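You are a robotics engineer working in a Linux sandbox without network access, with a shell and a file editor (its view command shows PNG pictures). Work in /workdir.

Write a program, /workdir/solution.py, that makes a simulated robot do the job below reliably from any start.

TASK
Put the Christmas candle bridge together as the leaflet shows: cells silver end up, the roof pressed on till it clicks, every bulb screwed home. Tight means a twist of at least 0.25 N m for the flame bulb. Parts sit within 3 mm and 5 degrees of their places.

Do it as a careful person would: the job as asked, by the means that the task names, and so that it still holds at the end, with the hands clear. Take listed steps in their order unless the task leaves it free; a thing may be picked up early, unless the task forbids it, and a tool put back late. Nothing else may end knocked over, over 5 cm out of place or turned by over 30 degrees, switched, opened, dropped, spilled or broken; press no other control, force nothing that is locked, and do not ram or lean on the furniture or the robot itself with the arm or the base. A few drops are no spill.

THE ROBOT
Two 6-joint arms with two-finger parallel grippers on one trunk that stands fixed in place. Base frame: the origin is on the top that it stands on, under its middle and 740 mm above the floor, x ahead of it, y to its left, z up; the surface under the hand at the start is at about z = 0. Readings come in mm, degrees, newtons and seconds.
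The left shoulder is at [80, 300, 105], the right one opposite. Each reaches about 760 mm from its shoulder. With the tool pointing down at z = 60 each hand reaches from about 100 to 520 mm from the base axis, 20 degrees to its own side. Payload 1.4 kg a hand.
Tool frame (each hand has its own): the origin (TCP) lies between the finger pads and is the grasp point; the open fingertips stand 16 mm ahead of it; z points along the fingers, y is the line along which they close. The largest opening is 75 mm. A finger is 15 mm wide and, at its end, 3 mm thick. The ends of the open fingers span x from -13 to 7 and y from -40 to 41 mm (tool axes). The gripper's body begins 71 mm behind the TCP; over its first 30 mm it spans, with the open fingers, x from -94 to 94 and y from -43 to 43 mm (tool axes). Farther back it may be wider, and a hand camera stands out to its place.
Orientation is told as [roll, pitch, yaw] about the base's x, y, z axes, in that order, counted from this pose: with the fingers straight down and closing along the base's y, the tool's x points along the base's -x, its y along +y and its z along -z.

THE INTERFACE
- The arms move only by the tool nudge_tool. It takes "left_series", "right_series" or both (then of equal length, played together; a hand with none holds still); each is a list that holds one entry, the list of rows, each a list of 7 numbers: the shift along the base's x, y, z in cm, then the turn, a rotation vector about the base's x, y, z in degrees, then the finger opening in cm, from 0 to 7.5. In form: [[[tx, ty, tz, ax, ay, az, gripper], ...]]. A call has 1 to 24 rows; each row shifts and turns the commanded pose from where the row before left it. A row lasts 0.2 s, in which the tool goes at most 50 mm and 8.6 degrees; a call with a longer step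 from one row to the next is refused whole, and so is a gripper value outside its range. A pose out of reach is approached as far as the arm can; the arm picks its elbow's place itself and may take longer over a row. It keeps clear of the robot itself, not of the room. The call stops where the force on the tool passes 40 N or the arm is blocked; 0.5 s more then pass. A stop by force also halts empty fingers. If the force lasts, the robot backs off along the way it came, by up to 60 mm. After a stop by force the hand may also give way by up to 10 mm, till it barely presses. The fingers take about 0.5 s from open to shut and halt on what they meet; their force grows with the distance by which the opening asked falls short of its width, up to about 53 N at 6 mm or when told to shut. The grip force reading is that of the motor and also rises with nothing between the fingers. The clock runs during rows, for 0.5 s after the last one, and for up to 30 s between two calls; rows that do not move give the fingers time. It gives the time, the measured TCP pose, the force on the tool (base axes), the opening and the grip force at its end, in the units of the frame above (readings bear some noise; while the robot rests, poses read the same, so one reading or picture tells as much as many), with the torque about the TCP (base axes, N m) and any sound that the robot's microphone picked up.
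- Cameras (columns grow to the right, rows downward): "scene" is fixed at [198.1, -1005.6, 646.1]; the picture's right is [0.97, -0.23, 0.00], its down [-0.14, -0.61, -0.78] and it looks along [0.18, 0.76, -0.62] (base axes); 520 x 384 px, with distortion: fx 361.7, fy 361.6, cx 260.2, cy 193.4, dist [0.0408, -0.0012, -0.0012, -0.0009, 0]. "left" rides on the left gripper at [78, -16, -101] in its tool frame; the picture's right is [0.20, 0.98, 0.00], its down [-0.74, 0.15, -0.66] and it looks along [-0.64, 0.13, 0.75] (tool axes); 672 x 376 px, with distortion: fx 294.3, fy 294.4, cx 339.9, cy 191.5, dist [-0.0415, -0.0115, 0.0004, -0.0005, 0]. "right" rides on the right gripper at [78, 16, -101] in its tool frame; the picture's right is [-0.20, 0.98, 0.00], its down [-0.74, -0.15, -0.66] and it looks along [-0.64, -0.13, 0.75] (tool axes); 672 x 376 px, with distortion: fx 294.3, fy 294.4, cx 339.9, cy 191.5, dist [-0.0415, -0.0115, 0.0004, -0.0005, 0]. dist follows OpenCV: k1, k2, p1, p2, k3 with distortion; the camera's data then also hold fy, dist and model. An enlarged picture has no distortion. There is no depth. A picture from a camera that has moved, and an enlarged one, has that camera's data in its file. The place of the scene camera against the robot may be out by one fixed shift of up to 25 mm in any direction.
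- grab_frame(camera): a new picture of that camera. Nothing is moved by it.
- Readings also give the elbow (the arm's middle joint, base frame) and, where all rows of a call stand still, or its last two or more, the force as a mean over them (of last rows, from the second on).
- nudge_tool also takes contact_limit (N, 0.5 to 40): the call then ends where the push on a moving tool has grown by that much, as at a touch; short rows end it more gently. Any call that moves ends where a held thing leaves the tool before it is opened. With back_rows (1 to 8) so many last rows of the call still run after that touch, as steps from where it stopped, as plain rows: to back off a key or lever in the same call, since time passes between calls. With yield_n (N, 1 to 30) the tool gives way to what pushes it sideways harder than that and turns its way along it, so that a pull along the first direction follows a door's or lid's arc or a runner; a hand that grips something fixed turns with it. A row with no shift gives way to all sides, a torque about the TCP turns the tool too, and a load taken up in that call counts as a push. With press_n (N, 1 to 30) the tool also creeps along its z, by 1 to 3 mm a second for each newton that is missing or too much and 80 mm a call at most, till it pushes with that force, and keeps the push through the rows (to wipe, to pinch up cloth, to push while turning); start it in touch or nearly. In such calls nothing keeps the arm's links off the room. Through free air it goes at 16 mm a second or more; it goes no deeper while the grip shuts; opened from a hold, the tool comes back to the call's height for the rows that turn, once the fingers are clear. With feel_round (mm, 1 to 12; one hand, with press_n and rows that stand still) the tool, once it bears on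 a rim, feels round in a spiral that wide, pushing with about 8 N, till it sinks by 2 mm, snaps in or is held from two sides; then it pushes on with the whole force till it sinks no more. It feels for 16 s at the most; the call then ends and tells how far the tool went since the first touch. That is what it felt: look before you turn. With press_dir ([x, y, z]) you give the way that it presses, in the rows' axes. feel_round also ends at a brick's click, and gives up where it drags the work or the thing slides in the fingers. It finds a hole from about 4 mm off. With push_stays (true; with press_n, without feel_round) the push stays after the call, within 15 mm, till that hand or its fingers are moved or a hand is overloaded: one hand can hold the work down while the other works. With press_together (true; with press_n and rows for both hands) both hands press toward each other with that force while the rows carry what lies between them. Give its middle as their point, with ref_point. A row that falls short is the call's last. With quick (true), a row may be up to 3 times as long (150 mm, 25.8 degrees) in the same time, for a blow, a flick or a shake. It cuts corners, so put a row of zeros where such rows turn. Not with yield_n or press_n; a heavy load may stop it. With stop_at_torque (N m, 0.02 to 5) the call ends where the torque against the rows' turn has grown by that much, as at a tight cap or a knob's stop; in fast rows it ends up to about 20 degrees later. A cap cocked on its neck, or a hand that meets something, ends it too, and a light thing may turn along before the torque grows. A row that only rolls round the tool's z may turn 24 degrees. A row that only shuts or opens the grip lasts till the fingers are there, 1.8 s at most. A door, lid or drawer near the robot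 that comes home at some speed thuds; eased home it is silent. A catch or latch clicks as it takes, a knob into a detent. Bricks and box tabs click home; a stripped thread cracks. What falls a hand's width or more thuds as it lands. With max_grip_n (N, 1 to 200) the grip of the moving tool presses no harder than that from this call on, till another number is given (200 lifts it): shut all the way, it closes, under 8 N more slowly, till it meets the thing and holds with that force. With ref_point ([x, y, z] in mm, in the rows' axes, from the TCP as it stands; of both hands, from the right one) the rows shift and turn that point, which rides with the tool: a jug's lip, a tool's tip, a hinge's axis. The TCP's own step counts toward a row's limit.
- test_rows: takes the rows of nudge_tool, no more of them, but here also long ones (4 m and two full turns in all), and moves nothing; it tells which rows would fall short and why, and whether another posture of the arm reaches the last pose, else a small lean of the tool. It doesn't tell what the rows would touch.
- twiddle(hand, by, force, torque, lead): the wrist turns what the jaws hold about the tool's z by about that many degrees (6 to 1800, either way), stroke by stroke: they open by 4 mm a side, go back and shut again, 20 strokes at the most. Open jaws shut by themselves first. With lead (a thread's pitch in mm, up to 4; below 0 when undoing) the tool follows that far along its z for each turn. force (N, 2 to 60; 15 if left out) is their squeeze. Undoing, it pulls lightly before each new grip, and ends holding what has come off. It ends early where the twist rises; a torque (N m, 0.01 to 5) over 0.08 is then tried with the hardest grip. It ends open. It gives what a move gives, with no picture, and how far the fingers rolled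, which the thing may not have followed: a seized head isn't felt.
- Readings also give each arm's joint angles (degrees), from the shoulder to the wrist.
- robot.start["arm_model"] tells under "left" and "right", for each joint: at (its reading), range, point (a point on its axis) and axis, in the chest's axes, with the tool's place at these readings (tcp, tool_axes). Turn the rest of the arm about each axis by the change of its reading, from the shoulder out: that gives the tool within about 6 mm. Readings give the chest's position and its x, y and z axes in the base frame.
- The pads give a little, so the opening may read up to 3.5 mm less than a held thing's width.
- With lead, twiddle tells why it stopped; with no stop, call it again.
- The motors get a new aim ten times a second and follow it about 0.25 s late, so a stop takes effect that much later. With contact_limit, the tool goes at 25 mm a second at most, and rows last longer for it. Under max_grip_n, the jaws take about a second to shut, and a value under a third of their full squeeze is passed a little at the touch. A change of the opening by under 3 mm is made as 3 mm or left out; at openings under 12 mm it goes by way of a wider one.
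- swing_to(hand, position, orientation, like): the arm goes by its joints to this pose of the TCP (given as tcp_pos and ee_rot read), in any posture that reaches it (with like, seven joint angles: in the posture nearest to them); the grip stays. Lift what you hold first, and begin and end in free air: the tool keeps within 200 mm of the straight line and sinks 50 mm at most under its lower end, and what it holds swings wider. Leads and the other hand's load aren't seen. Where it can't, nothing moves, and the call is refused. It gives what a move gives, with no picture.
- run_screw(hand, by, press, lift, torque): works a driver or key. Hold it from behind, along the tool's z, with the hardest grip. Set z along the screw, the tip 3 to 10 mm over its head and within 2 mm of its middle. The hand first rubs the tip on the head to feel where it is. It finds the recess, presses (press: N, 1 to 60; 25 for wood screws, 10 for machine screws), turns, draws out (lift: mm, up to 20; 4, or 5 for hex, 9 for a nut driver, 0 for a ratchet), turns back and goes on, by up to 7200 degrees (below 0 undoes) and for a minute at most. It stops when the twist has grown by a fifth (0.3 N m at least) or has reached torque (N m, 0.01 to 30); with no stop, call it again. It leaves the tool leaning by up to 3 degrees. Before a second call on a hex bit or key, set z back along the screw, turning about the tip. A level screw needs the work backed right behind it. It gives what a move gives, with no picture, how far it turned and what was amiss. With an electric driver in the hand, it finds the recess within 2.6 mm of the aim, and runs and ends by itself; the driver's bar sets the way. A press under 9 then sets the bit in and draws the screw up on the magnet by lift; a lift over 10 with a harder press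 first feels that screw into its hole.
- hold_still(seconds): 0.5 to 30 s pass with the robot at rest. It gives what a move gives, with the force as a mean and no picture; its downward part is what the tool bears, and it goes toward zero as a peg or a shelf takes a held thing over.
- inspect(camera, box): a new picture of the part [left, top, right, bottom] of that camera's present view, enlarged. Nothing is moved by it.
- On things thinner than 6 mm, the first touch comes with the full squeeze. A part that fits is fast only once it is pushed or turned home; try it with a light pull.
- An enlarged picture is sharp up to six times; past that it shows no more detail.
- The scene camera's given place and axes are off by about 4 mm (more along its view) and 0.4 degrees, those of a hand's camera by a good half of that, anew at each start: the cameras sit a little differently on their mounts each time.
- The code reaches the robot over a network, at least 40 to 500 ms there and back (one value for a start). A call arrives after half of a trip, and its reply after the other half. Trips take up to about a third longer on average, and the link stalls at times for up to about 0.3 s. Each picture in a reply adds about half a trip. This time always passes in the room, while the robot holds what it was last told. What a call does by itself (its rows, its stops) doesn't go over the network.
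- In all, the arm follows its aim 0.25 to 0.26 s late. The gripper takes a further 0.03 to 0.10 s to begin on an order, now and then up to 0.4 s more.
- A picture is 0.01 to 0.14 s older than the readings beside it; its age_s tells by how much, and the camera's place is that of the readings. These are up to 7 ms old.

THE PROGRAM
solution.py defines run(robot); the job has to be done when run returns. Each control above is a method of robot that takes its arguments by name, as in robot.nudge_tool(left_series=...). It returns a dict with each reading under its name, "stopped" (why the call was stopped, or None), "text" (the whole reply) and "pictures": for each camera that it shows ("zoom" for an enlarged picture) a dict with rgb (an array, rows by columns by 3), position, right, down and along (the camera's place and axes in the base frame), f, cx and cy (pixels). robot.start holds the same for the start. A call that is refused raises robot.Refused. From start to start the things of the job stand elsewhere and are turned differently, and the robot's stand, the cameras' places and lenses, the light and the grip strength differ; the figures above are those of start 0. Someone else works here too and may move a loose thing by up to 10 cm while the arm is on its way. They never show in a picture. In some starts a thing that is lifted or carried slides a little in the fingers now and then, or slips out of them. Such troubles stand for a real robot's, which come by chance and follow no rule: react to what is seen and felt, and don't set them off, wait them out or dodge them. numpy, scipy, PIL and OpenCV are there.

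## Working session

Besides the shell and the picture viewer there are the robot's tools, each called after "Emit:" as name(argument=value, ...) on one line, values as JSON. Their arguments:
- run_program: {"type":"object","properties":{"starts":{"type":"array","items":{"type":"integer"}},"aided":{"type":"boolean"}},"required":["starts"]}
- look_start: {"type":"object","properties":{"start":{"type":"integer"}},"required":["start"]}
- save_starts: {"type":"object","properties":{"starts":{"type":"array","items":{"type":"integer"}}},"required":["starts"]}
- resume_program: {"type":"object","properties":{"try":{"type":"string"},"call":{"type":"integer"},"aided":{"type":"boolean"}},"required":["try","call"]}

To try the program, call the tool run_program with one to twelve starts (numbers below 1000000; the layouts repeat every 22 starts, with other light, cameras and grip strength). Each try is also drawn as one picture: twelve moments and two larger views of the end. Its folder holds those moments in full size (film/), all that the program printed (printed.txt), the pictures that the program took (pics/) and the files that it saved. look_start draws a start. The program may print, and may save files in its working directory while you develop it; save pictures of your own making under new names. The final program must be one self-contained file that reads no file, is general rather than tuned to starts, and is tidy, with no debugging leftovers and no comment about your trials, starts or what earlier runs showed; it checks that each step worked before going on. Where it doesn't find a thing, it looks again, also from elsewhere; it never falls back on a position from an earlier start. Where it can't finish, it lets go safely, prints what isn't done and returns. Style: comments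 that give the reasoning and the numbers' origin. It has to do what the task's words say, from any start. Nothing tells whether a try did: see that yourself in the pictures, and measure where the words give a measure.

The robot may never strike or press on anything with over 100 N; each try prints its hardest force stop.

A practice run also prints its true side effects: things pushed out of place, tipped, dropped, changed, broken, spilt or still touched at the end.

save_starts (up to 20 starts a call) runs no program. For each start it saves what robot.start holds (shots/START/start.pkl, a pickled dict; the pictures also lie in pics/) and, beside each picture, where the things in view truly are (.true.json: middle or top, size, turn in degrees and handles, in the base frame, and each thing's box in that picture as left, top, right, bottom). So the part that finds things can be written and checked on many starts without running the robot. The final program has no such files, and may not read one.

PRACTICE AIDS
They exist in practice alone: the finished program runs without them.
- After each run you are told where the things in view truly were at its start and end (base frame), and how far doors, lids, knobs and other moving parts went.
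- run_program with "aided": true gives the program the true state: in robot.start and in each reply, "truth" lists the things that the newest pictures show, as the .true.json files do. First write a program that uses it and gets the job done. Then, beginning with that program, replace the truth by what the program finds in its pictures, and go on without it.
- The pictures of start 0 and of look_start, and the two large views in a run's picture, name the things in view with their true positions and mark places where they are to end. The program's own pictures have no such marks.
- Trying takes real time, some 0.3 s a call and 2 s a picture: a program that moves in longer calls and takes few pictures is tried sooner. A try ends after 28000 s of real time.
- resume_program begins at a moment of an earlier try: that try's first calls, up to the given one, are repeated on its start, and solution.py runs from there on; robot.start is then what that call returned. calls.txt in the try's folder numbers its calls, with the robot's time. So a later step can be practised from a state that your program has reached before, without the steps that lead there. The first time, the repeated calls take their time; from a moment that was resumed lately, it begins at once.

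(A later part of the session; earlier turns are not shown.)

```bash
cd /workdir && cat src/f_move.py src/h_crew.py
```

```text
# ---------------------------------------------------------------- moving an arm

class Trouble(Exception):
    """A step did not work; the job looks at where things are now and goes on from there."""


class Hand(Arm):
    """An arm that moves. Its angles q are those of the links: the motors' readings with the gears' play taken out."""
    # Both measured by stepping each joint to and fro: a motor stays this far behind its aim, and a link behind its motor.
    STICK = np.radians([0.04, 0.2, 0.17, 0.39, 0.35, 0.35])
    PLAY = np.radians([0.13, 0.13, 0.13, 0.09, 0.09, 0.1])

    def __init__(self, robot, hand, belief):
        super().__init__(robot.start, hand)
        self.robot, self.belief, self.reply = robot, belief, robot.start
        belief.add(self, np.diag(self.DOUBT ** 2))
        self.aim, self.motors, self.flank = read_pose(robot.start, hand), self.q, np.zeros(6)
        self.opening, self.load, self.parking, self.adrift, self.heard = 75.0, None, None, False, ""
        self.first_picture = Picture(robot.start["pictures"][hand])
        self.mount = pose((78.2, 16.2 * self.sign, -100.6), self.camera[:3, :3])  # as the pictures' data have it
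        self.bias = (self.aim @ self.mount - self.first_picture.given)[:3, 3]

    def reading(self, name):
        return np.array(self.reply[f"{self.hand}_{name}"], float)

    def lens(self, pic=None, opening=None):
        """A picture told where it was taken from and where the fingers are in it; or a stand-in, to see what one would show."""
        pic = pic or self.first_picture
        pic.T = self.eye()
        own = fingers(self.reading("finger_gap") if opening is None else opening) + CARRIAGE
        pic.covered = pic.grown(pic.paint(pic.blank(), own, self.tool()), 2)
        return pic

    def play(self, q, flank):
        """A link lags the way its motor last went, unless its weight holds it against one flank."""
        return self.PLAY * np.clip(self.terms(q)[3] / 0.15 - flank, -1, 1)

    def send(self, aims, still=2, **options):
        """Play one row for each aim, then rows at rest. Returns why the arm stopped, or None."""
        steps = [gap(A, B) for A, B in zip([self.aim] + aims, aims)] + [np.zeros(6)] * still
        rows = [[*(s[:3] / 10), *np.degrees(s[3:]), float(self.opening) / 10] for s in steps]
        for i in range(0, len(rows), 24):
            self.reply = self.robot.nudge_tool(**{self.hand + "_series": [rows[i:i + 24]]}, **options)
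            stop = self.note(aims[i:i + 24])
            if stop:
                return stop
        return None

    def note(self, aims):
        """Take in the reply to a move. After a stop, or a row that fell short, the next rows count from where the tool is."""
        self.heard += str(self.reply.get("heard") or "")
        stop = self.reply["stopped"] or ("out of reach" if "out of reach" in self.reply["text"] else None)
        if stop:
            self.reply = self.robot.hold_still(seconds=0.7)  # such a reply comes while the arm still moves
            aims, self.aim, self.adrift = [], read_pose(self.reply, self.hand), True
        motors = self.inverse(read_pose(self.reply, self.hand))
        way = [motors]
        if aims:
            self.aim = aims[-1]
            way = self.inverse(np.array(aims))
            way = way + (motors - way[-1]) * np.linspace(0, 1, len(way) + 1)[1:, None]
        for q in way:
            self.flank = np.clip(self.flank + (q - self.motors) / self.PLAY, -1, 1)
            self.motors = q
        self.belief.arrive(self, motors + self.play(motors, self.flank))
        return stop

    def note_picture(self, pic):
        """Now and then an arm creeps on by a millimetre or two after its move; a picture tells the readings of its own moment."""
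        self.motors = self.inverse(shifted(pic.given, self.bias) @ inv(self.mount))
        self.belief.arrive(self, self.motors + self.play(self.motors, self.flank))

    def aims_for(self, Q):
        """The poses to command so that the links pass through Q: each joint is led by what friction and play take."""
        lead = np.clip((self.inverse(self.aim) - self.motors) / self.STICK, -1, 1)
        flank, last, aims = self.flank, self.q, []
        for q in Q:
            lead = np.clip(lead + (q - last) / (0.15 * DEG), -1, 1)
            flank = np.clip(flank + (q - last) / (0.15 * DEG), -1, 1)
            aims.append(self.forward(np.clip(q - self.play(q, flank) + lead * self.STICK, *self.limits.T)))
            last = q
        return aims

    def follow(self, Q, speed=45.0, still=2, **options):
        """Go along the postures Q at `speed` mm a row at most, easing in and out of the corners. This ends within about 2 mm."""
        way = np.vstack([self.q, Q])
        way = way[np.r_[True, length(np.diff(way, axis=0)) > 1e-6]]
        if len(way) < 2:
            return None
        at = np.r_[0, np.cumsum(length(np.diff(way, axis=0)))]
        heads = unit(np.diff(way, axis=0) * LEVERS)
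        corners = at[np.r_[True, (heads[1:] * heads[:-1]).sum(1) < 0.94, True]]
        fine = np.linspace(0, at[-1], int(at[-1] / 4) + 3)
        T = self.forward(np.array([np.interp(fine, at, x) for x in way.T]).T)
        shift = np.linalg.norm(np.diff(T[:, :3, 3], axis=0), axis=1)
        turn = np.linalg.norm(np.diff(T[:, :3, :3], axis=0), axis=(1, 2)) / math.sqrt(2)
        eased = np.sqrt(15 ** 2 + 50 * np.abs(fine[1:, None] - corners).min(1))
        # A row may be 50 mm and 8.6 degrees; the rest is left for the lead against friction.
        rows = np.r_[0, np.cumsum(np.max([shift / min(speed, 42), turn / (6.5 * DEG), np.diff(fine) / eased], 0))]
        marks = np.interp(np.linspace(0, rows[-1], math.ceil(rows[-1]) + 1)[1:], rows, fine)
        aims = self.aims_for(np.array([np.interp(marks, at, x) for x in way.T]).T)
        stop = self.send(in_short_steps(self.aim, aims), still, **options)
        if still and not stop:
            # The robot does not tell where a press left its aim; where a free move ends shows it.
            astray = gap(T[-1], self.forward(self.q))
            if norm(astray[:3]) > (20 if self.adrift else 7) or norm(astray[3:]) > 3 * DEG:
                self.aim, self.adrift = moved(self.aim, astray), True
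                return "it ended far from its aim"
            self.aim, self.adrift = shifted(self.aim, astray[:3] * (1.0 if self.adrift else 0.25)), False
        return stop

    def line(self, start, goal, step=6.0):
        """The postures along a straight way of the tool, without its beginning."""
        move = gap(start, goal)
        count = math.ceil(max(norm(move[:3]) / step, norm(move[3:]) / (3 * DEG), 1))
        return self.solve(np.array([moved(start, move * s) for s in np.arange(1, count + 1) / count]))

    def turn_joints(self, dq):
        """Add a small turn of the joints to the aim as it is. Calls that may yield run more smoothly, and scatter half as much."""
        T = self.forward(np.linspace(self.motors, self.motors + dq, int(length(dq) / 5) + 2))
        stop = self.send([moved(self.aim, gap(T[0], row)) for row in T[1:]], yield_n=30)
        if stop:
            raise Trouble(f"the {self.hand} hand was stopped: {stop}")

    def shift(self, X, d):
        """Shift the point X, which rides with the tool, by d. The wrist rests: it sticks for 3 mm whenever it turns back."""
        _, points, axes = self.links(self.q)
        self.turn_joints(np.r_[np.linalg.solve(cross(axes[:3], X - points[:3]).T, d), 0, 0, 0])

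    def settle(self, goal, within):
        """Shift until the point between the pads is where the goal puts it. A miss that stays means that it has met something."""
        for most in (9, 5, 4, 3.5):
            now = self.tool()[:3, 3]
            if norm(goal[:3, 3] - now) < within:
                break
            if norm(goal[:3, 3] - now) > most:
                raise Trouble(f"the {self.hand} hand does not get to its place")
            self.shift(now, goal[:3, 3] - now)

    def swing(self, T, height):
        """The shoulder's turn that lifts the pose T by this height, and where that leaves it.

        The work is about level with the shoulder, so this is nearly straight up, and no other joint's sticking bends the way."""
        _, points, axes = self.links(self.q)
        turn = height / cross(axes[1], T[:3, 3] - points[1])[2]
        return turn * np.eye(6)[1], turned(T, axes[1] * turn, points[1])

    def downward(self):
        """Straight down, as the readings have it."""
        return (self.forward(self.q)[:3, :3] @ self.tool()[:3, :3].T @ -EZ).tolist()

    def press(self, force, rows=4):
        """Creep down, by about a third of a millimetre for each row and newton, until the tool pushes with this force."""
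        way, before = np.array(self.downward()), read_pose(self.reply, self.hand)
        self.reply = self.robot.nudge_tool(**{self.hand + "_series": [[[0] * 6 + [self.opening / 10]] * rows]},
                                           press_n=force, press_dir=way.tolist())
        went = gap(before, read_pose(self.reply, self.hand))[:3] @ way
        self.note([shifted(self.aim, way * (went + force / 4 * (not self.adrift)))])
        self.adrift = True
        return went

    def twist(self, X, turn, force):
        """Turn about the upright through X, pressing down with this force. Returns the torque against the turn."""
        start = self.tool()
        shares = np.linspace(0, 1, math.ceil(abs(turn) / (6 * DEG)) + 1)
        T = self.forward(self.solve(np.array([turned(start, EZ * turn * s, X) for s in shares])))
        if np.isnan(T).any():
            raise Trouble("the turn is out of reach")
        stop = self.send([moved(self.aim, gap(T[0], row)) for row in T[1:]], press_n=force, press_dir=self.downward())
        self.adrift = True
        if stop:
            raise Trouble(f"the {self.hand} hand was stopped: {stop}")
        return -np.sign(turn) * self.reading("ft_torque")[2]

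    def set_opening(self, opening, force=200, rows=3):
        self.opening = opening
        self.send([], rows, max_grip_n=force)

    def balls(self, opening=None):
        """The hand and its load as balls in the tool's axes."""
        balls = hand_balls(self.sign, self.reading("finger_gap") if opening is None else opening)
        return balls if self.load is None else np.vstack([balls, self.load.kind.balls_at(self.load.grip)])

    def prisms(self, q):
        """This arm in the posture q, as an obstacle to the other."""
        eye, points, axes = self.links(q)
        links = [(pose(c), np.array([0, 0, 44.0]), 44.0) for c in arm_balls(points, axes)[0]]
        return links + [(eye @ self.tcp @ T, half, r) for T, half, r in (slab((-94, -62, -200), (100, 62, -50)),
                                                                       slab((-60, -50, -50), (30, 50, 30)))]


def in_short_steps(start, aims):
    """The same aims, with more put between wherever a step would be too long for one row."""
    short = []
    for aim in aims:
        step = gap(start, aim)
        count = int(max(norm(step[:3]) / 49, norm(step[3:]) / (8.4 * DEG))) + 1
        short += [moved(start, step * k / count) for k in range(1, count)] + [aim]
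        start = aim
    return short


# ---------------------------------------------------------------- moving about and looking round

def clarity(rays):
    """How well a thing shows at the end of each ray, up to 1: near, and at a slant, since from above a cell is just a dot."""
    distance = np.linalg.norm(rays, axis=-1)
    slant = np.linalg.norm(rays[..., :2], axis=-1) / distance
    return (distance < 680) * np.minimum((380 / distance) ** 2, 1) * np.clip(slant / 0.55, 0.4, 1)


class Crew(Scene):
    """Both arms at the table: one works while the other keeps out of the way."""
    CRUISE = 75.0  # between two jobs a hand stays above this height: a sleeve on a peg reaches to 74 mm

    def __init__(self, robot):
        super().__init__(robot)
        self.rng, self.album, self.parked = np.random.default_rng(0), [], set()
        self.grid = self.wants = None
        self.perches = {hand: self.lookouts(hand) for hand in self.hands}

    def room(self, hand, without=(), floor=0.0, now=False):
        """The obstacles for one arm, with the other arm where it is parked, or where it is `now`."""
        fixed = [rod(58, (-12, 0, 0), (-12, 0, 115)), rod(30, (22, 0, 60), (-175, 0, 600))]  # the mast between the arms
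        for arm in self.hands:
            foot = arm.base[:3, 3] * (1, 1, 0)
            fixed += [rod(50, foot, foot + 140 * EZ), slab(foot - (40, 106, 0), foot + (40, 106, 22))]
            if arm is not hand and (now or arm.parking is not None):
                fixed += arm.prisms(arm.q if now else arm.parking)
        behind = [slab((TABLE[1, 0], -1500, 0), (900, 1500, 1500))]
        if self.leaflet is None:
            behind.append(slab((120, -690, 0), (900, 250, 300)))  # wherever behind the bridge it may stand
        fixed += [(self.site @ T, half, r) for T, half, r in behind]
        for thing in self.things + [self.leaflet] * bool(self.leaflet):
            if thing not in without and not thing.holder:
                fixed += [(self.where(thing) @ T, half, r) for T, half, r in thing.kind.prisms]
        return Room(hand, fixed, floor)

    def go(self, hand, q, floor=CRUISE, still=3, speed=45.0):
        """Bring an arm to the posture q by a free way."""
        if hand.leeway(q) < 0:
            raise Trouble("out of reach")
        balls = hand.balls(None if hand.load else max(hand.opening, hand.reading("finger_gap")))
        way = find_route(self.room(hand, floor=floor, now=True), hand.q, q, balls, self.rng)
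        if way is None and floor > 0:
            way = find_route(self.room(hand, now=True), hand.q, q, balls, self.rng)
        if way is None:
            raise Trouble("no free way")
        self.parked.discard(hand)
        stop = hand.follow(np.array(way[1:]), speed, still)
        if stop:
            raise Trouble(f"the {hand.hand} arm was stopped on its way: {stop}")

    def find_parking(self, hand):
        """A raised posture that is turned outward as far as there is room, with the elbow over the arm's own foot."""
        Q = np.radians([(turn, back, 80 - back, 80, 90, 0) for back in (0, -15, -30) for turn in (-75, -95, -55, -115, -35, -135)])
        hand.parking = Q[np.argmax(np.minimum(self.room(hand).clearance(Q, hand.balls(75)), 22))]

    def park(self, hand):
        if hand not in self.parked:
            self.go(hand, hand.parking, still=0)
            self.parked.add(hand)

    def use(self, hand):
        for other in self.hands:
            if other is not hand:
                self.park(other)

    def look(self, hand):
        """Take a picture and learn from it. Returns the things seen."""
        data = self.robot.grab_frame(camera=hand.hand)["pictures"][hand.hand]
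        pic = self.picture(hand, data)
        seen = self.study(hand, pic)
        if self.leaflet is None:
            self.album.append((hand, [h.q for h in self.hands], hand.reading("finger_gap"), data))
        else:
            self.tick_off(pic)
        return seen

    def look_from(self, hand, q, floor):
        """Look from the posture q; where the arm does not get there, what it sees instead will do."""
        self.use(hand)
        with contextlib.suppress(Trouble):
            self.go(hand, q, floor)
        self.look(hand)

    def look_at(self, hand, X):
        q = self.best_view(hand, X[None], np.ones(1), 130)[0]
        if q is not None:
            self.look_from(hand, q, 110)

    def enlarged(self, hand, X, size):
        """A picture of what lies within `size` mm of the points X."""
        whole = hand.lens()
        uv = whole.project(np.atleast_2d(X))
        half = np.ptp(uv, axis=0) / 2 + size * whole.scale(np.atleast_2d(X)[0])
        half = np.clip(max(half[0] / whole.w, half[1] / whole.h), 0.09, 0.41) * np.array([whole.w, whole.h])
        middle = np.clip((uv.min(0) + uv.max(0)) / 2, half + 1, (whole.w, whole.h) - half - 1)
        box = [int(a) for a in (*(middle - half), *(middle + half))]
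        return self.picture(hand, self.robot.inspect(camera=hand.hand, box=box)["pictures"]["zoom"])

    def measure_fingers(self, hand):
        """Find the fingertips in the first pictures: the camera sits some 2 mm differently on its mount each time."""
        views = []
        for *_, data in [entry for entry in self.album if entry[0] is hand]:
            pic = Picture(data, self.gains[hand.hand])
            pic.T = pose()
            pic.covered[int(pic.c[1] + 0.34 * pic.f):] = 1  # farther back the fingers' shape is only roughly modelled
            views.append((pic, []))
        fit = fit_edges(views, fingers(hand.reading("finger_gap")), hand.tcp, spread(2, 0.15), (12, 8, 5, 3, 2))
        if fit.share > 0.5:
            hand.tcp = fit.T

    def table_points(self):
        """Points spread over the part of the table that an arm can reach."""
        grid = np.stack(np.meshgrid(*(np.arange(lo + 15, hi, 30.0) for lo, hi in TABLE.T), [10.0]), -1).reshape(-1, 3)
        X = apply(self.site, grid)
        keep = np.min([np.linalg.norm(X - hand.foot, axis=1) for hand in self.hands], 0) < 760
        if self.leaflet:
            keep &= LEAFLET.pieces[0].distance(apply(inv(self.leaflet.T), X)) > 0
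        return X[keep]

    def lookouts(self, hand):
        """Postures, but for the first joint, in which the camera looks down from 270 to 480 mm; few of all postures do."""
        Q = np.radians(self.rng.uniform((0, -45, 45, 35, 40, -112), (0, 40, 130, 84, 140, 112), (25000, 6)))
        eye = hand.forward(Q) @ hand.camera
        return Q[(eye[:, 2, 2] < -0.72) & (eye[:, 2, 3] > 270) & (eye[:, 2, 3] < 480)]

    def best_view(self, hand, X, wants, floor, with_bridge=False):
        """The posture that shows most of the wanted points X at little travel: it, its worth, and how well each point shows."""
        Q = self.rng.choice(self.perches[hand], 900)
        Q[:, 0] = np.radians(self.rng.uniform(-115, 85, len(Q)))
        eye, lens = hand.eye(Q), hand.lens()
        keep = (eye @ hand.tcp)[:, 2, 3] > floor + 35

        def showing(eyes, points):
            C = apply(inv(eyes), points)
            return lens.shows(lens.pixels(C), 25) * clarity(points - eyes[:, None, :3, 3])

        if with_bridge:
            keep &= (showing(eye, apply(self.bridge.T, STEPS)) > 0).sum(1) >= 4
        Q, shown = Q[keep][:300], showing(eye[keep][:300], X)
        worth = shown @ wants / (1 + length(Q - hand.q) / 1500) * (length(Q - hand.q) > 60)
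        room, order = self.room(hand, floor=floor), np.argsort(-worth)
        for some in (order[i:i + 30] for i in range(0, len(order), 30)):
            for k in some[room.clearance(Q[some], hand.balls()) > 25]:
                return Q[k], worth[k], shown[k]
        return None, 0.0, None

    def tick_off(self, pic):
        """Lower the wish to look again at the points of the table that this picture shows bare or explained."""
        uv = pic.project(self.grid)
        ok = pic.shows(uv, 10)
        u, v = np.round(uv[ok]).astype(int).T
        odd = pic.grown(pic.grown(~(pic.shades["table"] | self.explained(pic)), -1), 10)
        self.wants[ok] *= 1 - clarity(self.grid[ok] - pic.T[:3, 3]) * np.where(odd[v, u], 0.15, 0.9)

    def all_found(self):
        return all(len(self.loose(kind)) + sum(t.kind is kind for t in self.placed()) >= kind.count for kind in PARTS)

    def search(self, near=None, least=0, most=40):
        """Look over the table from ever new places, first round the point `near`, until no part is missing."""
        if near is not None:
            self.wants = 0.02 + (np.linalg.norm((self.grid - near)[:, :2], axis=1) < 130)
        for k in range(most):
            if k >= least and self.all_found():
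                break
            # A thing that was seen only once or twice counts for as much as a hand's breadth of unseen table.
            unsure = [apply(t.T, t.kind.centre) for t in self.things if t.sightings < 3]
            X, wants = np.vstack([self.grid, *unsure]), np.r_[self.wants, np.full(len(unsure), 12 * self.wants.max())]
            views = {hand: self.best_view(hand, X, wants, 130) for hand in self.hands}
            hand = max(views, key=lambda h: views[h][1] * (0.5 if h in self.parked else 1))
            q, _, shown = views[hand]
            if q is not None:
                self.look_from(hand, q, 110)
                self.wants *= 1 - 0.3 * shown[:len(self.grid)]

    def rise(self):
        """Lift both hands blindly. They start at the top of what they reach with the fingers down, so they also lean outward."""
        for hand in self.hands:
            T, outward = hand.aim, rot(EZ * hand.sign * hand.q[0])
            hand.send([turned(shifted(T, 12 * k * EZ), outward @ EY * -3.2 * k * DEG, T[:3, 3] + 12 * k * EZ) for k in range(1, 11)], 0)

    def spot_bridge(self):
        """Look from high up until the bridge is found. These postures are drawn back and turned inward, so nothing is near."""
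        for hand in self.hands[::-1]:
            home = hand.q
            for turn in (22, 45, 0):
                hand.follow(np.radians([[max(turn, hand.q[0] / DEG * (turn == 0)), -15, 92, 84, 62, 90]]), still=3)
                data = self.robot.grab_frame(camera=hand.hand)["pictures"][hand.hand]
                self.gains[hand.hand] = balance(data)
                pic = self.picture(hand, data)
                T, score = find_bridge(pic)
                if score > 0.33:
                    self.bridge = self.add(BRIDGE, T)
                    if self.track(hand, pic, self.bridge, T):
                        self.site = self.bridge.T
                        return
                    self.forget(self.bridge)
            hand.follow(home[None], still=0)
        raise Trouble("the bridge is nowhere to be seen")

    def survey(self):
        """Calibrate both arms on the bridge, then find everything else."""
        self.rise()
        self.spot_bridge()
        for hand in self.hands:
            self.find_parking(hand)
        X = self.table_points()
        # The leaflet stands behind the bridge; its front edge has to be seen before anything goes lower.
        wants = 1.0 + 3 * (np.abs(apply(inv(self.site), X)[:, 0] - 100) < 70)
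        for hand in self.hands[::-1]:
            self.use(hand)
            for k in range(7):
                q, _, shown = self.best_view(hand, X, wants, 215, with_bridge=k < 5)
                if q is not None:
                    self.look_from(hand, q, 190)
                    wants *= 1 - 0.6 * shown
                if k == 1:
                    self.measure_fingers(hand)
                    hand.set_opening(0, rows=1)  # shut fingers hide less
            self.site = self.bridge.T
        self.review()
        self.search()

    def review(self):
        """Go through the first pictures again, now that it is known where they were taken from."""
        now = {hand: hand.q for hand in self.hands}

        def pictures():
            for hand, postures, opening, data in self.album:
                for arm, q in zip(self.hands, postures):
                    self.belief.arrive(arm, q)
                yield hand, self.picture(hand, data, opening)

        self.find_leaflet(pic for _, pic in pictures())
        self.grid = self.table_points()
        self.wants = np.ones(len(self.grid))
        for hand, pic in pictures():
            self.study(hand, pic)
            self.tick_off(pic)
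        for hand, q in now.items():
            self.belief.arrive(hand, q)
```

```bash
cd /workdir && cat src/g_scene.py
```

```text
# ---------------------------------------------------------------- keeping track of what is where

class Scene:
    """The things on the table, kept up to date from the hands' pictures."""
    CELL_SIZE = 6.0  # of the floor map

    def __init__(self, robot):
        self.robot, self.belief = robot, Belief()
        self.hands = [Hand(robot, name, self.belief) for name in HANDS]
        self.gains = {name: balance(data) for name, data in robot.start["pictures"].items()}
        self.things, self.bridge, self.leaflet, self.site = [], None, None, None

    def loose(self, kind):
        """The things of this kind that wait on the table and were seen often enough to be sure of, best seen first."""
        return sorted((t for t in self.things if t.kind is kind and t.sightings >= 3 and t.place is None and not t.holder),
                      key=lambda t: -t.sightings)

    def placed(self):
        return [t for t in self.things if t.place is not None]

    def where(self, thing):
        if thing.holder:
            return thing.holder.tool() @ thing.grip
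        return thing.T if thing.place is None else self.bridge.T @ thing.place

    def forget(self, thing):
        if thing in self.things:
            self.things.remove(thing)
        self.belief.remove(thing)

    def picture(self, hand, data, opening=None):
        pic = Picture(data, self.gains[hand.hand])
        hand.note_picture(pic)
        return hand.lens(pic, opening)

    def others(self, pic, thing):
        """What may hide part of the thing."""
        eye, found = pic.T[:3, 3], []
        ray = apply(self.where(thing), thing.kind.centre) - eye
        there = [(t.kind, self.where(t)) for t in self.things + [self.leaflet] * bool(self.leaflet) if t is not thing]
        for kind, T in there + [(LINK, pose(X)) for hand in self.hands for X in arm_balls(*hand.links(hand.q)[1:])[0]]:
            to = apply(T, kind.centre) - eye
            if norm(to - ray * np.clip(to @ ray / (ray @ ray), 0, 1)) < kind.radius + thing.kind.radius:
                found.append((kind.pieces, T))
        return found

    def fit(self, pic, thing, S, begin=None, pieces=None):
        """Fit the thing's edges, searching as far as the covariance S lets its corners stray."""
        T, kind = self.where(thing), thing.kind
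        scale = pic.scale(T[:3, 3])
        stray = math.sqrt(np.trace(S[:3, :3]) / 2 + np.trace(S[3:, 3:]) * kind.radius ** 2 / 3) * min(scale, 5.0)
        reach = np.clip(2 + 2 * stray, 3, 16) if begin is None else np.clip(0.13 * kind.radius * min(scale, 5.0), 4, 16)
        reaches = np.geomspace(reach, 2, 2 + int(reach / 4.5)).round().astype(int)
        return fit_edges([(pic, self.others(pic, thing))], pieces or kind.pieces, T, S, reaches, begin)

    def colours(self, pic, thing, T):
        """Of the pixels where its body should show at T: the shares in its own colour and in the table's, and their number."""
        mask = cv2.erode(pic.paint(pic.blank(), thing.kind.body, T), np.ones((3, 3), np.uint8))
        v, u = np.nonzero(mask & (pic.covered == 0))
        step = 1 + len(u) // 150
        v, u = v[::step], u[::step]
        rays, depth = pic.rays(np.c_[u, v]), np.full((2, len(u)), np.inf)
        for pieces, S in [(thing.kind.pieces, T), *self.others(pic, thing)]:
            for s in pieces:
                if isinstance(s, Solid):
                    row = int(S is not T or s not in thing.kind.body)
                    depth[row] = np.minimum(depth[row], s.entry(apply(inv(S), pic.T[:3, 3]), rays @ S[:3, :3]))
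        v, u = v[depth[0] < depth[1]], u[depth[0] < depth[1]]
        if len(u) == 0:
            return 0.0, 0.0, 0
        return pic.shades[thing.kind.shade][v, u].mean(), pic.shades["table"][v, u].mean(), len(u) * step

    def track(self, hand, pic, thing, begin=None):
        """Look for a thing where it should be. True if it is there, False if it is not, None if the picture cannot tell."""
        H, S = self.belief.seen_from(hand, thing)
        fit = self.fit(pic, thing, S, begin)
        own, table, count = self.colours(pic, thing, fit.T)
        step = gap(thing.T, fit.T)
        if fit.hits >= 10 and fit.share > 0.55 and own > 0.35 and step @ np.linalg.solve(S, step) < 40:
            self.belief.absorb(H, S, step, fit.info)
            pic.T = hand.eye()
            thing.sightings, thing.misses = thing.sightings + 1, 0
            self.snap(thing)
            return True
        own, table, count = self.colours(pic, thing, thing.T)
        return False if count > 40 and (table > 0.5 or own < 0.2) else None

    def snap(self, thing):
        """Once a thing's height and tilt are plain, and they are those of a rest, it is taken to rest exactly so."""
        doubt = self.belief.doubt(thing)
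        if not 0.3 ** 2 < doubt[2, 2] < 1.6 ** 2 or thing.sightings < 3:
            return
        for rest, _ in thing.kind.rests:
            up = thing.T[:3, :3] @ rest[2, :3]
            centre = apply(thing.T, thing.kind.centre)
            T = turned(thing.T, rotvec(turn_between(up, EZ)), centre)
            drop = T[2, 3] - rest[2, 3]
            if angle(up, EZ) < 5 * DEG and abs(drop) < 2.6:
                self.belief.pin(None, thing, shifted(T, -drop * EZ), spread((300, 300, 0.25), (0.3, 0.3, 60)))

    def add(self, kind, T):
        thing = Thing(kind, T)
        self.belief.add(thing, first_doubt(kind, T))
        self.things.append(thing)
        return thing

    def on_the_table(self, pic, X):
        """Whether a thing could stand at X and be seen there."""
        eye, p, M = pic.T[:3, 3], apply(inv(self.site), X), inv(self.leaflet.T)
        return ((TABLE[0] < p[:2]).all() and (p[:2] < TABLE[1]).all() and norm(X - eye) < 750 and norm(X[:2]) > 60
                and not any((np.abs(X - hand.base[:3, 3])[:2] < (42, 108)).all() for hand in self.hands)
                and not LEAFLET.pieces[0].hides(apply(M, eye), apply(M, X[None]))[0])

    def explained(self, pic, missed=(), colours=None):
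        """The pixels on known things, or on their pieces of these colours."""
        mask = pic.blank()
        for thing in self.things:
            if thing not in missed:
                pic.paint(mask, [s for s in thing.kind.pieces if not colours or s.colour in colours], self.where(thing))
        return pic.grown(mask, 2) > 0

    def discover(self, hand, pic, missed):
        """Find things in the holders' seats, and in the patches of colour that no known thing explains."""
        for thing in [t for t in self.things if t.kind.seats and t not in missed]:
            for kind, at in thing.kind.seats:
                T = thing.T @ pose(at)
                if (not any(norm(self.where(t)[:3, 3] - T[:3, 3]) < 15 for t in self.things if t.kind is kind and t not in missed)
                        and self.colours(pic, Thing(kind, T), T)[0] > 0.3):
                    self.admit(hand, pic, [(kind, T)], missed)
        paper = pic.paint(pic.blank(), LEAFLET.pieces, self.leaflet.T) > 0
        for shade, kinds, alike in (("wood", HOLDERS, ("wood", "yellow")), ("dark", [ROOF], None), ("green", [CELL], ("green",)),
                                    ("white", [SLEEVE], ("white", "silver", "slate", None)),
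                                    ("gold", [DISH, BULB], ("yellow",)), ("warm", [DISH, BULB], ("wood", "yellow"))):
            patches = pic.shades[shade] & ~self.explained(pic, missed, alike) & (pic.covered == 0)
            votes = np.where(patches, 1, np.where(self.explained(pic, missed) | (pic.covered > 0), -0.2, -1)).astype(np.float32)
            _, _, stats, centres = cv2.connectedComponentsWithStats(patches.astype(np.uint8) if shade == "green" else pic.grown(pic.grown(patches & ~paper, -1), 1))
            for (_, _, w, h, area), uv in zip(stats[1:], centres[1:]):
                X = pic.on_level(uv, 15)
                fitting = [k for k in kinds if 0.2 < area / pic.scale(X) ** 2 / k.face < (6 if k in PARTS else 2.2)]
                if fitting and self.on_the_table(pic, X):
                    matches = [(score, k, T) for k in fitting for T, score in match_outline(pic, k, votes, uv, max(w, h) / 2)]
                    self.admit(hand, pic, [m[1:] for m in sorted(matches, key=lambda m: -m[0])[:3] if m[0] > 0.45], missed)

    def admit(self, hand, pic, matches, missed):
        """Take the match whose edges bear it out best for a new thing; it replaces one that was not found there."""
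        things, best, best_score = self.things, None, 0
        self.things = [t for t in things if t not in missed]
        for kind, T in matches:
            if pic.shows(pic.project(apply(T, kind.inside))).mean() > 0.85:
                trial = Thing(kind, T)
                fit = self.fit(pic, trial, first_doubt(kind, T), T)
                own, _, count = self.colours(pic, trial, fit.T)
                pure = own > (0.45 if kind is CELL else 0.62)  # a cell is so slim that its surroundings bleed into it
                score = fit.hits - 0.6 * fit.total
                if fit.hits >= 12 and fit.share > 0.68 and score > best_score and pure and count > 8 and abs(fit.T[2, 3] - T[2, 3]) < 22:
                    best, best_score = (kind, T, fit.T), score
        self.things = things
        if best:
            kind, T, fitted = best
            for old in [t for t in missed if t in things and t.kind.shade == kind.shade]:
                if norm(apply(old.T, old.kind.centre) - apply(fitted, kind.centre)) < 0.8 * max(kind.radius, old.kind.radius):
                    self.forget(old)
            thing = self.add(kind, T)
            if not self.track(hand, pic, thing, fitted):
                self.forget(thing)

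    def track_bridge(self, hand, pic):
        if pic.shows(pic.project(apply(self.bridge.T, STEPS))).sum() < 2 and pic.shades["red"].mean() < 0.04:
            return None
        seen = self.track(hand, pic, self.bridge)
        if not seen and not pic.enlarged:
            T, score = find_bridge(pic)
            if score > 0.5:
                seen = self.track(hand, pic, self.bridge, T)
            if score > 0.5 and not seen:  # it may have been pushed
                sure = self.belief.P.copy()
                self.belief.loosen(self.bridge, first_doubt(BRIDGE, T))
                seen = self.track(hand, pic, self.bridge, T)
                if not seen:
                    self.belief.P = sure
        return seen

    def study(self, hand, pic):
        """Take in a picture. Returns the things that it shows."""
        seen = [self.bridge] if self.track_bridge(hand, pic) else []
        if self.leaflet is None:
            return seen
        missed = []
        for thing in sorted(self.things, key=lambda t: -t.sightings):
            centre = apply(thing.T, thing.kind.centre)
            if thing is self.bridge or thing.holder or thing.place is not None or norm(centre - pic.T[:3, 3]) > 750:
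                continue
            if not pic.shows(pic.project(apply(thing.T, thing.kind.inside))).any():
                continue
            found = self.track(hand, pic, thing)
            (seen if found else missed).append(thing)
            thing.misses += found is False
        if not pic.enlarged:
            before = set(self.things)
            self.discover(hand, pic, missed)
            seen += [t for t in self.things if t not in before]
        for thing in missed:
            if thing.misses > (thing.sightings > 2):
                self.forget(thing)
        # Where two entries have run together, the smaller or less seen one was the other thing, or a part of it.
        for thing in seen:
            X = apply(thing.T, thing.kind.inside)
            for other in self.things:
                seated = thing.T[2, 2] > 0.9 and any(kind is thing.kind for kind, _ in other.kind.seats)
                size = round(other.kind.radius / thing.kind.radius - 1)
                if other is not thing and not seated and (size, other.sightings) >= (0, thing.sightings * (size == 0)):
                    Y = apply(inv(self.where(other)), X)
                    if norm(Y[0]) < 2 * other.kind.radius + 60 and (other.kind.pieces[0].distance(Y) < 0).mean() > 0.33:
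                        self.forget(thing)
                        break
        return [t for t in seen if t in self.things]

    def find_leaflet(self, pics):
        """Lay the pictures on the table's plane; the leaflet's front edge is where the table gives way to paper."""
        xs, ys = (np.arange(lo, hi, self.CELL_SIZE) for lo, hi in TABLE.T)
        X = apply(self.site, np.stack(np.meshgrid(xs, ys, [0.0], indexing="ij"), -1)[:, :, 0])
        table, paper = np.zeros((2, len(xs), len(ys)))
        for pic in pics:
            uv = pic.project(X)
            ok = pic.shows(uv) & (np.linalg.norm(X - pic.T[:3, 3], axis=-1) < 750)
            u, v = np.round(uv[ok]).astype(int).T
            table[ok] += pic.shades["table"][v, u]
            paper[ok] += pic.shades["white"][v, u]
        votes = np.clip(paper, 0, 1) - np.clip(table, 0, 2)
        best, best_score = None, -9e9
        x, y = np.meshgrid(np.arange(-12, 13) * self.CELL_SIZE, np.arange(-44, 45) * self.CELL_SIZE, indexing="ij")
        for yaw in np.arange(-14, 15, 2) * DEG:
            ahead, aside = x * math.cos(yaw) + y * math.sin(yaw), np.abs(y * math.cos(yaw) - x * math.sin(yaw))
            stencil = 1.5 * ((0 < ahead) & (ahead < 30) & (aside < 212)) - 0.5 * ((np.abs(ahead) < 30) & (aside < 250))
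            _, score, _, (j, i) = cv2.minMaxLoc(cv2.filter2D(votes, -1, stencil, borderType=cv2.BORDER_CONSTANT))
            if score > best_score:
                best, best_score = self.site @ on_table(xs[i], ys[j], yaw), score
        self.leaflet = Thing(LEAFLET, best)


def first_doubt(kind, T):
    """How far a match may be off. Parts may stand on something or lean against it; round ones need no roll."""
    if kind not in PARTS:
        return spread((60, 60, 0.05), (0.02, 0.02, 10))
    tilt = 3 if T[2, 2] > 0.9 else 14
    return spread((40, 40, 7 if kind is SLEEVE else 4), 0) + spread(0, (tilt, tilt, 10 if kind is ROOF else 0.01), T[:3, :3])


def find_bridge(pic):
    """The bridge's pose from one picture alone, and its score."""
    red = pic.shades["red"]
    # Bare table speaks against the bridge; anything else may be an arm in front of it.
    votes = np.where(red, 1, np.where(pic.shades["table"], -1, -0.3)).astype(np.float32) * (pic.covered == 0)
    _, _, stats, centres = cv2.connectedComponentsWithStats(pic.grown(red, 1))
    found = [(None, 0.0)]
    for k in 1 + np.argsort(-stats[1:, cv2.CC_STAT_AREA])[:2]:
        X = pic.on_level(centres[k], 30)
        if norm(X[:2]) < 900 and stats[k, cv2.CC_STAT_AREA] > 0.12 * BRIDGE.face * pic.scale(X) ** 2:
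            found += match_outline(pic, BRIDGE, votes, centres[k], 60 * pic.scale(X))
    return max(found, key=lambda f: f[1])
```

```bash
cd /workdir && cat src/i_plan.py src/j_hand.py
```

```text
# ---------------------------------------------------------------- choosing how to take a part, and where to bring it

class Hold:
    """The ways to take a kind of part across one width, as poses of the tool in the part's axes.

    Each row brings a point of the pads to the part's axis, `height` above its foot; each column is that row on the part
    turned so that it looks the same. `liked` is the lean against the axis at which the hand's camera sees both the
    part's foot and where it goes; a hold without one only serves to move the part on the table."""

    def __init__(self, width, height, rows, force, liked=None, turns=36, cost=0.0):
        self.width, self.point, self.force, self.liked, self.cost = width, height * EZ, force, liked, cost
        self.grips = np.array([pose(self.point, R) @ pose(-np.array(pad, float)) for R, pad in rows])
        self.turns = pose(R=rot(np.outer(np.arange(turns) * 2 * math.pi / turns, EZ)))

    def tools(self, T, grips=None):
        """The tool's poses for the part at T, or at each of a stack of poses."""
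        return T[..., None, None, :, :] @ self.turns @ (self.grips if grips is None else grips)[:, None]

    def awkwardness(self, grips):
        if self.liked is None:
            return np.full(len(grips), np.inf)
        return np.minimum(((np.arctan2(-grips[:, 2, 0], -grips[:, 2, 2]) / DEG - self.liked) / 25) ** 2, 5)


def from_above(pad, side=0.0):
    return [(tool_axes(side * DEG, lean * DEG), pad) for lean in np.arange(-30, 51, 5.0)]


def round_about(radius):
    """Rows at all leans, each as deep as lets the fingertip's corners stay 2.5 mm above the table that the part lies on."""
    rows = []
    for lean in np.arange(-140, 141, 5.0):
        lying_lean = abs(abs(lean) - 90) * DEG * (abs(lean) >= 40)
        beyond = (radius - 2.5 - 6 * math.sin(lying_lean)) / math.cos(lying_lean)
        rows.append((tool_axes(0.0, lean * DEG), (0.5, 0, 16 - max(beyond, 3))))
    return rows


END_TO_END = [(rot(EX * side * math.pi / 2) @ rot(EZ * askew * DEG), (x, 0, 12)) for side in (-1, 1)
              for x, askew in ((-3.5, 0), (0, 0), (4, 0), (0, -8), (0, 8))]
HOLDS = {CELL: [Hold(14, 43, round_about(7), 25, 15), Hold(50, 25, END_TO_END, 10, turns=72, cost=3)],
         ROOF: [Hold(42.4, 16, from_above((0, 0, 8), 90), 30, 0, turns=2), Hold(68.4, 19, from_above((0, 0, 8)), 30, 15, turns=2, cost=3)],
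         DISH: [Hold(41.3, 8.5, from_above((1, 0, 12.5)), 20, 20)],
         SLEEVE: [Hold(21.6, 45, round_about(10.8), 15, 35), Hold(61.5, 31, END_TO_END, 10, turns=72, cost=3)],
         BULB: [Hold(20.6, 24, round_about(10.3), 20, 60), Hold(54, 27, END_TO_END, 8, turns=72, cost=3)]}
SCREWING = Hold(20.6, 24, [(tool_axes(0.0, lean * DEG), (0.5, 0, 9)) for lean in np.arange(0, 46, 5.0)], 25)
RISE = 35.0  # the hand comes straight down from this high, and leaves so


class Goal:
    """A part's place in the bridge's axes; `depth` is how far it slides onto or into its seat."""

    def __init__(self, name, kind, at, depth):
        self.name, self.kind, self.place, self.depth = name, kind, pose(at), depth
        self.rise = max(depth + 10, RISE)


# In the leaflet's order; the low posts come before the high ones, so that the hand never reaches past a taller candle.
GOALS = ([Goal(f"cell {k + 1}", CELL, hole - 32.4 * EZ, 32.4) for k, hole in enumerate(CELL_HOLES)]
         + [Goal("the roof", ROOF, COTTAGE + EAVES * EZ, LIP - EAVES)]
         + [Goal(f"{kind.name} {k + 1}", kind, STEPS[k] + z * EZ, depth)
            for kind, z, depth in ((DISH, 0, POST), (SLEEVE, 3, POST - 3), (BULB, POST - 9, 9)) for k in (0, 4, 1, 3, 2)])


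class Planner(Crew):
    """Weighs holds and ways by one cost: 0 is easy, about 10 is barely possible."""
    DETOUR = 3.0  # what it costs to put a part down and take it again

    def effort(self, hand, tools, rise, opening, room=None):
        """The cost of bringing the tool straight down to each of these poses, from joints near their ends and from tight spots."""
        cost = np.full(tools.shape[:-2], np.inf)
        slant = np.abs(tools[..., 2, 1])
        which = np.nonzero((slant < 0.36) & (tools[..., 2, 2] < 0.3))
        Q = hand.solve(shifted(tools[which], np.linspace(0, rise, 3)[:, None, None] * EZ))
        leeway = hand.leeway(Q).min(0) / DEG
        ok = leeway > 2.5
        which, Q = tuple(i[ok] for i in which), Q[:, ok]
        cost[which] = (np.maximum(14 - leeway[ok], 0) / 6) ** 2 + (slant[which] / 0.12) ** 2
        if ok.any():
            checked = Q if room else Q[:1]
            clear = (room or Room(hand, [])).clearances(checked.reshape(-1, 6), hand_balls(hand.sign, opening))
            clear = clear.reshape(len(checked), ok.sum(), -1).min(0)
            tight = np.maximum(np.r_[np.full(clear.shape[1] - 1, 9.0), 3.0] - clear, 0)
            cost[which] += np.where(clear.min(1) > 0.8, ((tight / 4.5) ** 2).sum(1), np.inf)
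        return cost

    def fitting(self, hand, hold, goal, grips=None):
        """The cost of fitting the part with each hold, and the tool's poses at the end of it."""
        grips = hold.grips if grips is None else grips
        tools = hold.tools(self.bridge.T @ goal.place, grips)
        return self.effort(hand, tools, goal.rise, hold.width + 8, self.room(hand)) + hold.awkwardness(grips)[:, None], tools

    def poses_of(self, thing, hold, skew=0.0):
        """The poses that a loose part may be taken to have, with its x axis down if it lies.

        With a skew, they are turned on the table: closing fingers turn a light part until it lies along them."""
        T, kind = thing.T, thing.kind
        if kind is not ROOF and T[2, 2] < 0.995:
            T = T @ pose(R=rot(EZ * math.atan2(-T[2, 1], -T[2, 0])))
        T = shifted(T, -min(lowest(kind, T), 0) * EZ)
        poses = [T]
        if kind is SLEEVE and T[2, 2] < 0.5:
            poses.append(turned(T, T[:3, 0] * math.pi, apply(T, kind.centre)))
        if skew:
            poses = [turned(T, EZ * skew * side, apply(T, hold.point)) for T in poses for side in (-1, 1)
                     if hold.liked is not None and (kind is ROOF or T[2, 2] < 0.5)]
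        return np.array(poses).reshape(-1, 4, 4)

    def blockers(self, thing):
        """The loose parts that lie on this one or lean over it."""
        balls = thing.kind.balls_at(thing.T)
        X = balls[:, :3] + np.array([10, 20, 35])[:, None, None] * EZ
        middle = apply(thing.T, thing.kind.centre)
        return [t for kind in PARTS for t in self.loose(kind) if t is not thing and apply(t.T, kind.centre)[2] > middle[2] + 3
                and Room(None, [(t.T @ T, half, r) for T, half, r in kind.prisms]).distances(X, balls[:, 3]).min() < -2.5]

    def free_poses(self, kind, rests, count=90):
        """Ways for a part to lie on bare table in one of these rests, 45 mm from everything else."""
        X = self.grid[np.min([np.linalg.norm(self.grid - hand.foot, axis=1) for hand in self.hands], 0) < 480]
        X = X[(np.abs(apply(inv(self.site), X)[:, :2] - TABLE.mean(0)) < np.ptp(TABLE, axis=0) / 2 - 70).all(1)]
        free = self.room(self.hands[0]).distances(X[:, None], np.zeros(1), 90).min(1)
        X, free = X[free > 45], free[free > 45]
        # Where both arms reach, a part can change hands; such spots are few, so they are drawn more often.
        odds = (free / 90) ** 2 * (1 + 12 * (np.max([np.linalg.norm(X - hand.foot, axis=1) for hand in self.hands], 0) < 520))
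        poses = []
        for x, y, _ in self.rng.choice(X, count, p=odds / odds.sum()):
            rest = rests[self.rng.integers(len(rests))]
            poses.append(on_table(x, y, self.rng.uniform(0, 2 * math.pi)) @ shifted(rest, -apply(rest, kind.centre) * (1, 1, 0)))
        return np.array(poses)

    def way_stations(self, goal, keep=10):
        """Free poses on the table from which the goal can be served at once, and what that costs."""
        poses = self.free_poses(goal.kind, [rest for rest, _ in goal.kind.rests])
        fittings = [(hand, hold, self.fitting(hand, hold, goal)[0].min(1) + hold.cost) for hand in self.hands for hold in HOLDS[goal.kind]]

        def onward(poses, checked):
            costs = [np.full(len(poses), np.inf)]
            for hand, hold, fitting in fittings:
                rows = fitting < fitting.min() + 4
                if rows.any():
                    tools = hold.tools(poses, hold.grips[rows])[:, :, ::1 + 2 * (goal.kind is DISH)]
                    effort = self.effort(hand, tools, RISE, hold.width + 12, self.room(hand) if checked else None)
                    costs.append((effort.min(2) + fitting[rows]).min(1))
            return np.min(costs, 0)

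        rough = onward(poses, False)
        poses = poses[rough < min(rough.min() + 3, 30)][:3 * keep]
        return poses, onward(poses, True)

    def laying(self, hand, hold, stations, grips):
        """The cost of going on by way of each station with each hold, and the tool's poses there."""
        poses, onward = stations
        tools = hold.tools(poses, grips)
        effort = self.effort(hand, tools, RISE, hold.width + 10, self.room(hand))
        return effort + onward[:, None, None] + self.DETOUR, tools

    def takings(self, things, afterwards, skew=0.0):
        """The best way to take one of the things: (cost, hand, thing, hold, the part's pose and the tool's in the thing's axes).

        afterwards(hand, hold, rows) gives the cost of going on with each of these rows of the hold."""
        best = (np.inf,)
        for hand in self.hands:
            for hold in HOLDS[things[0].kind]:
                found = []
                for thing in things:
                    poses = self.poses_of(thing, hold, skew)
                    tools = hold.tools(poses)
                    opening = min(hold.width + 12 + 25 * skew, 75)
                    found.append((thing, poses, tools, self.effort(hand, tools, RISE, opening, self.room(hand, [thing]))))
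                rows = np.any([np.isfinite(effort).any((0, 2)) for *_, effort in found], 0)
                later = np.full(len(rows), np.inf)
                if rows.any():
                    later[rows] = afterwards(hand, hold, rows)
                for thing, poses, tools, effort in found:
                    cost = effort + later[:, None] + hold.cost + (skew / (12 * DEG)) ** 2 + 0.3 * (hand in self.parked)
                    cost += thing.failures * self.rng.uniform(1, 4, cost.shape)  # so that what failed is tried another way
                    if cost.size and cost.min() < best[0]:
                        k = np.unravel_index(cost.argmin(), cost.shape)
                        best = (cost[k], hand, thing, hold, inv(thing.T) @ poses[k[0]], inv(thing.T) @ tools[k])
        return best

    def choose(self, things, goal, at_once=True):
        """The best way to take one of the things for this goal, at once or by way of the table; and the stations weighed."""
        best, stations = (np.inf,), None
        if at_once:
            best = self.takings(things, lambda hand, hold, rows: self.fitting(hand, hold, goal, hold.grips[rows])[0].min(1))
        for skew in np.radians([0, 12, 22, 32]):
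            if best[0] < self.DETOUR + 2 + (skew / (12 * DEG)) ** 2:
                break
            stations = stations or self.way_stations(goal)
            other = self.takings(things, lambda hand, hold, rows: self.laying(hand, hold, stations, hold.grips[rows])[0]
                                 .min((0, 2), initial=np.inf), skew)
            best = min(best, other, key=lambda plan: plan[0])
        return best, stations

    def strokes(self, bulb, rise):
        """How to turn a bulb that stands in its socket: the hand, the row of SCREWING, its first column and the stroke's angle.

        Over the higher posts the fingers cannot point straight down, so the leaning hand goes round the bulb."""
        best = (np.inf,)
        for hand in self.hands:
            effort = worst = self.effort(hand, SCREWING.tools(self.where(bulb)), rise, SCREWING.width + 10, self.room(hand, [bulb]))
            for count in range(1, 16):
                worst = np.maximum(worst, np.roll(effort, count, 1))
                cost = 0.5 * worst + 40 / count + 0.3 * np.arange(len(effort))[:, None] + (hand in self.parked)
                cost += bulb.failures * self.rng.random(cost.shape)
                if cost.min() < best[0]:
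                    best = (cost.min(), hand, *np.unravel_index(cost.argmin(), cost.shape), count * 10 * DEG)
        if len(best) == 1:
            raise Trouble("neither hand can turn the bulb")
        return best[1:]


# ---------------------------------------------------------------- taking a part and putting it down

def in_axes(cov, R):
    """The covariance of a pose, told in axes in which its present axes are R."""
    B = np.kron(np.eye(2), R)
    return B @ cov @ B.T


def sliding(thing, shift, turn):
    """The covariance of a held part's pose after it has slid and turned between the pads by about so much."""
    arm = -thing.grip[:3, :3] @ thing.hold.point
    turns = np.array([EX * 0.3, EY, EZ * 0.3]) * turn * DEG
    if thing.kind is not ROOF:
        turns = turns - np.outer(turns @ thing.grip[:3, 2], thing.grip[:3, 2])
    steps = np.vstack([np.c_[np.diag([shift, 0.4 * shift, shift]), np.zeros((3, 3))], np.c_[cross(turns, arm), turns]])
    return steps.T @ steps + spread(0.01, 0.01)


class Handler(Planner):
    """Takes parts, watches them in the hand, and lets them go."""

    def straight(self, hand, *goals):
        """Move the tool along straight lines through these poses."""
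        Q = np.vstack([hand.line(a, b) for a, b in zip((hand.tool(), *goals), goals)])
        if hand.leeway(Q).min() < min(hand.leeway(hand.q), 0):
            raise Trouble("the way is out of reach")
        self.parked.discard(hand)
        stop = hand.follow(Q, 30)
        if stop:
            raise Trouble(f"the {hand.hand} hand was stopped: {stop}")

    def lift(self, hand, height=RISE):
        """Go straight up by this much, or as far as the joints allow."""
        Q = hand.line(hand.tool(), shifted(hand.tool(), height * EZ), 3)
        Q = Q[np.cumprod(hand.leeway(Q) > min(hand.leeway(hand.q), 0.7 * DEG)) > 0]
        if len(Q):
            hand.follow(Q, 30)

    def close_up(self, hand, thing):
        return self.enlarged(hand, apply(self.where(thing), thing.kind.centre), thing.kind.radius + 6)

    def peer(self, hand, thing):
        """Look closely at a loose thing. True if it is there."""
        return bool(self.track(hand, self.close_up(hand, thing), thing))

    def holds(self, hand, hold):
        """Whether the fingers stand as far apart as on a part; the pads give by up to 3.5 mm."""
        return -5 < hand.reading("finger_gap") - hold.width < 3

    def without_bridge(self, pic):
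        """The picture with the edges of the bridge and its parts struck out, lest a held part's edges be fitted to them."""
        view = copy.copy(pic)
        view.covered = pic.covered.copy()
        radius = max(2, round(0.6 * pic.scale(pic.T[:3, 3] + 150 * pic.T[:3, 2])))
        for thing in [self.bridge, *self.placed()]:
            for u, v in edge_points(pic, thing.kind.on_bridge, self.where(thing), self.others(pic, thing), radius)[1]:
                cv2.circle(view.covered, (round(u), round(v)), radius, 1, -1)
        return view

    def watch(self, hand, pic):
        """Fit the part in the hand; it is taken to have slid only if the picture bears that out clearly. True if it was found."""
        thing, tool, pic = hand.load, hand.tool(), self.without_bridge(pic)
        best = None
        for k, (shift, turn) in enumerate(((0.15, 0.4), (2.5, 6), (6, 16))):
            if k < 2 or best[0].share < 0.8:
                S = in_axes(thing.grip_doubt + sliding(thing, shift, turn), tool[:3, :3])
                fit = self.fit(pic, thing, S)
                if best is None or fit.share > best[0].share + 0.08 and fit.hits > best[0].hits + 5:
                    best = fit, S
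        fit, S = best
        if fit.hits < 12 or fit.share < 0.55:
            return False
        thing.grip = inv(tool) @ fit.T
        thing.grip_doubt = in_axes(np.linalg.inv(np.linalg.inv(S) + fit.info), tool[:3, :3].T)
        return True

    def check_load(self, hand):
        if hand.reading("finger_gap") < 3:
            raise Trouble(f"the {hand.load.kind.name} has left the fingers")

    def take(self, hand, thing, hold, part, tool):
        """Pick a thing up; `part` and `tool` are the poses, in its axes, that it and the tool have once the fingers are shut."""
        self.use(hand)
        skew = angle(part[:3, 2] * np.sign(part[2, 2]), EZ) if thing.kind is not ROOF else abs(yaw_of(part))
        hand.opening = min(hold.width + 12 + 25 * skew, 75)
        before = thing.T
        self.go(hand, hand.solve(shifted(before @ tool, RISE * EZ)))
        seen = thing in self.look(hand)
        if thing not in self.things or not (self.peer(hand, thing) or seen) or norm(gap(before, thing.T)[:3]) > 8:
            raise Trouble(f"the {thing.kind.name} is not where it was")
        above, around = (shifted(thing.T @ tool, z * EZ) for z in (RISE, 1))
        if not self.room(hand, [thing]).clearance(hand.line(above, around), hand.balls()).min() > -0.3:
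            raise Trouble(f"the way down to the {thing.kind.name} is not free")
        self.straight(hand, above, around)
        self.peer(hand, thing)
        hand.settle(thing.T @ tool, 1.2)
        hand.set_opening(0, hold.force)
        if not self.holds(hand, hold):
            self.belief.loosen(thing, 0.02 * first_doubt(thing.kind, thing.T))
            raise Trouble(f"the fingers did not close on the {thing.kind.name}")
        grip = inv(hand.tool()) @ thing.T @ part
        # The pads bring the part to their middle and turn it until it lies along them.
        point = apply(grip, hold.point)
        if hold.liked is not None:
            line = grip[:3, :3] @ (inv(part) @ tool)[:3, 1] if thing.kind is ROOF else EY - grip[:3, 2] * grip[1, 2]
            grip = turned(grip, rotvec(turn_between(unit(line), EY)), point)
        self.belief.remove(thing)
        thing.holder, thing.hold, thing.grip, hand.load = hand, hold, shifted(grip, -point[1] * EY), thing
        thing.grip_doubt = sliding(thing, 1.0, 3)
        self.lift(hand)
        self.check_load(hand)
        if not self.watch(hand, self.close_up(hand, thing)):
            raise Trouble(f"the {thing.kind.name} does not sit in the fingers as it should")

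    def set_free(self, thing, T, shift, turn):
        """The thing is loose again, at about T."""
        if thing.holder:
            thing.holder.load = None
        thing.T, thing.holder, thing.place, thing.misses = T, None, None, 0
        self.belief.add(thing, spread(shift, (turn, turn, turn if thing.kind is ROOF else 0.01), T[:3, :3]))

    def lay(self, hand, tool):
        """Put the part down on the table, where the tool has about this pose."""
        thing = hand.load
        self.go(hand, hand.solve(shifted(tool, RISE * EZ)))
        self.check_load(hand)
        self.look(hand)
        margin = 4 if self.watch(hand, self.close_up(hand, thing)) else 20
        balls = thing.kind.balls_at(tool @ thing.grip)
        if self.room(hand).distances(balls[None, :, :3], balls[:, 3]).min() < 5:
            raise Trouble("the spot is no longer free")
        self.straight(hand, shifted(tool, (margin - lowest(thing.kind, tool @ thing.grip)) * EZ))
        hand.press(3, 4 if margin == 4 else 24)
        hand.set_opening(min(hand.reading("finger_gap") + 11, 75))
        self.set_free(thing, self.where(thing), 2.5, 4)
        self.lift(hand)
        self.look(hand)

    def put_aside(self, hand):
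        """Put the part down on any free spot: in one of its rests if the hand can do that, else tilted as it is."""
        thing = hand.load
        T = self.where(thing)
        poses = self.free_poses(thing.kind, [rest for rest, _ in thing.kind.rests] + [shifted(T, -lowest(thing.kind, T) * EZ)])
        tilted = np.min([np.abs(poses[:, 2, 2] - rest[2, 2]) for rest, _ in thing.kind.rests], 0) > 1e-6
        far = np.linalg.norm(poses[:, :3, 3] - T[:3, 3], axis=1) / 300
        cost, tools = self.laying(hand, thing.hold, (poses, far + 8 * tilted), inv(thing.grip)[None])
        self.lay(hand, tools[np.unravel_index(cost.argmin(), cost.shape)])
```

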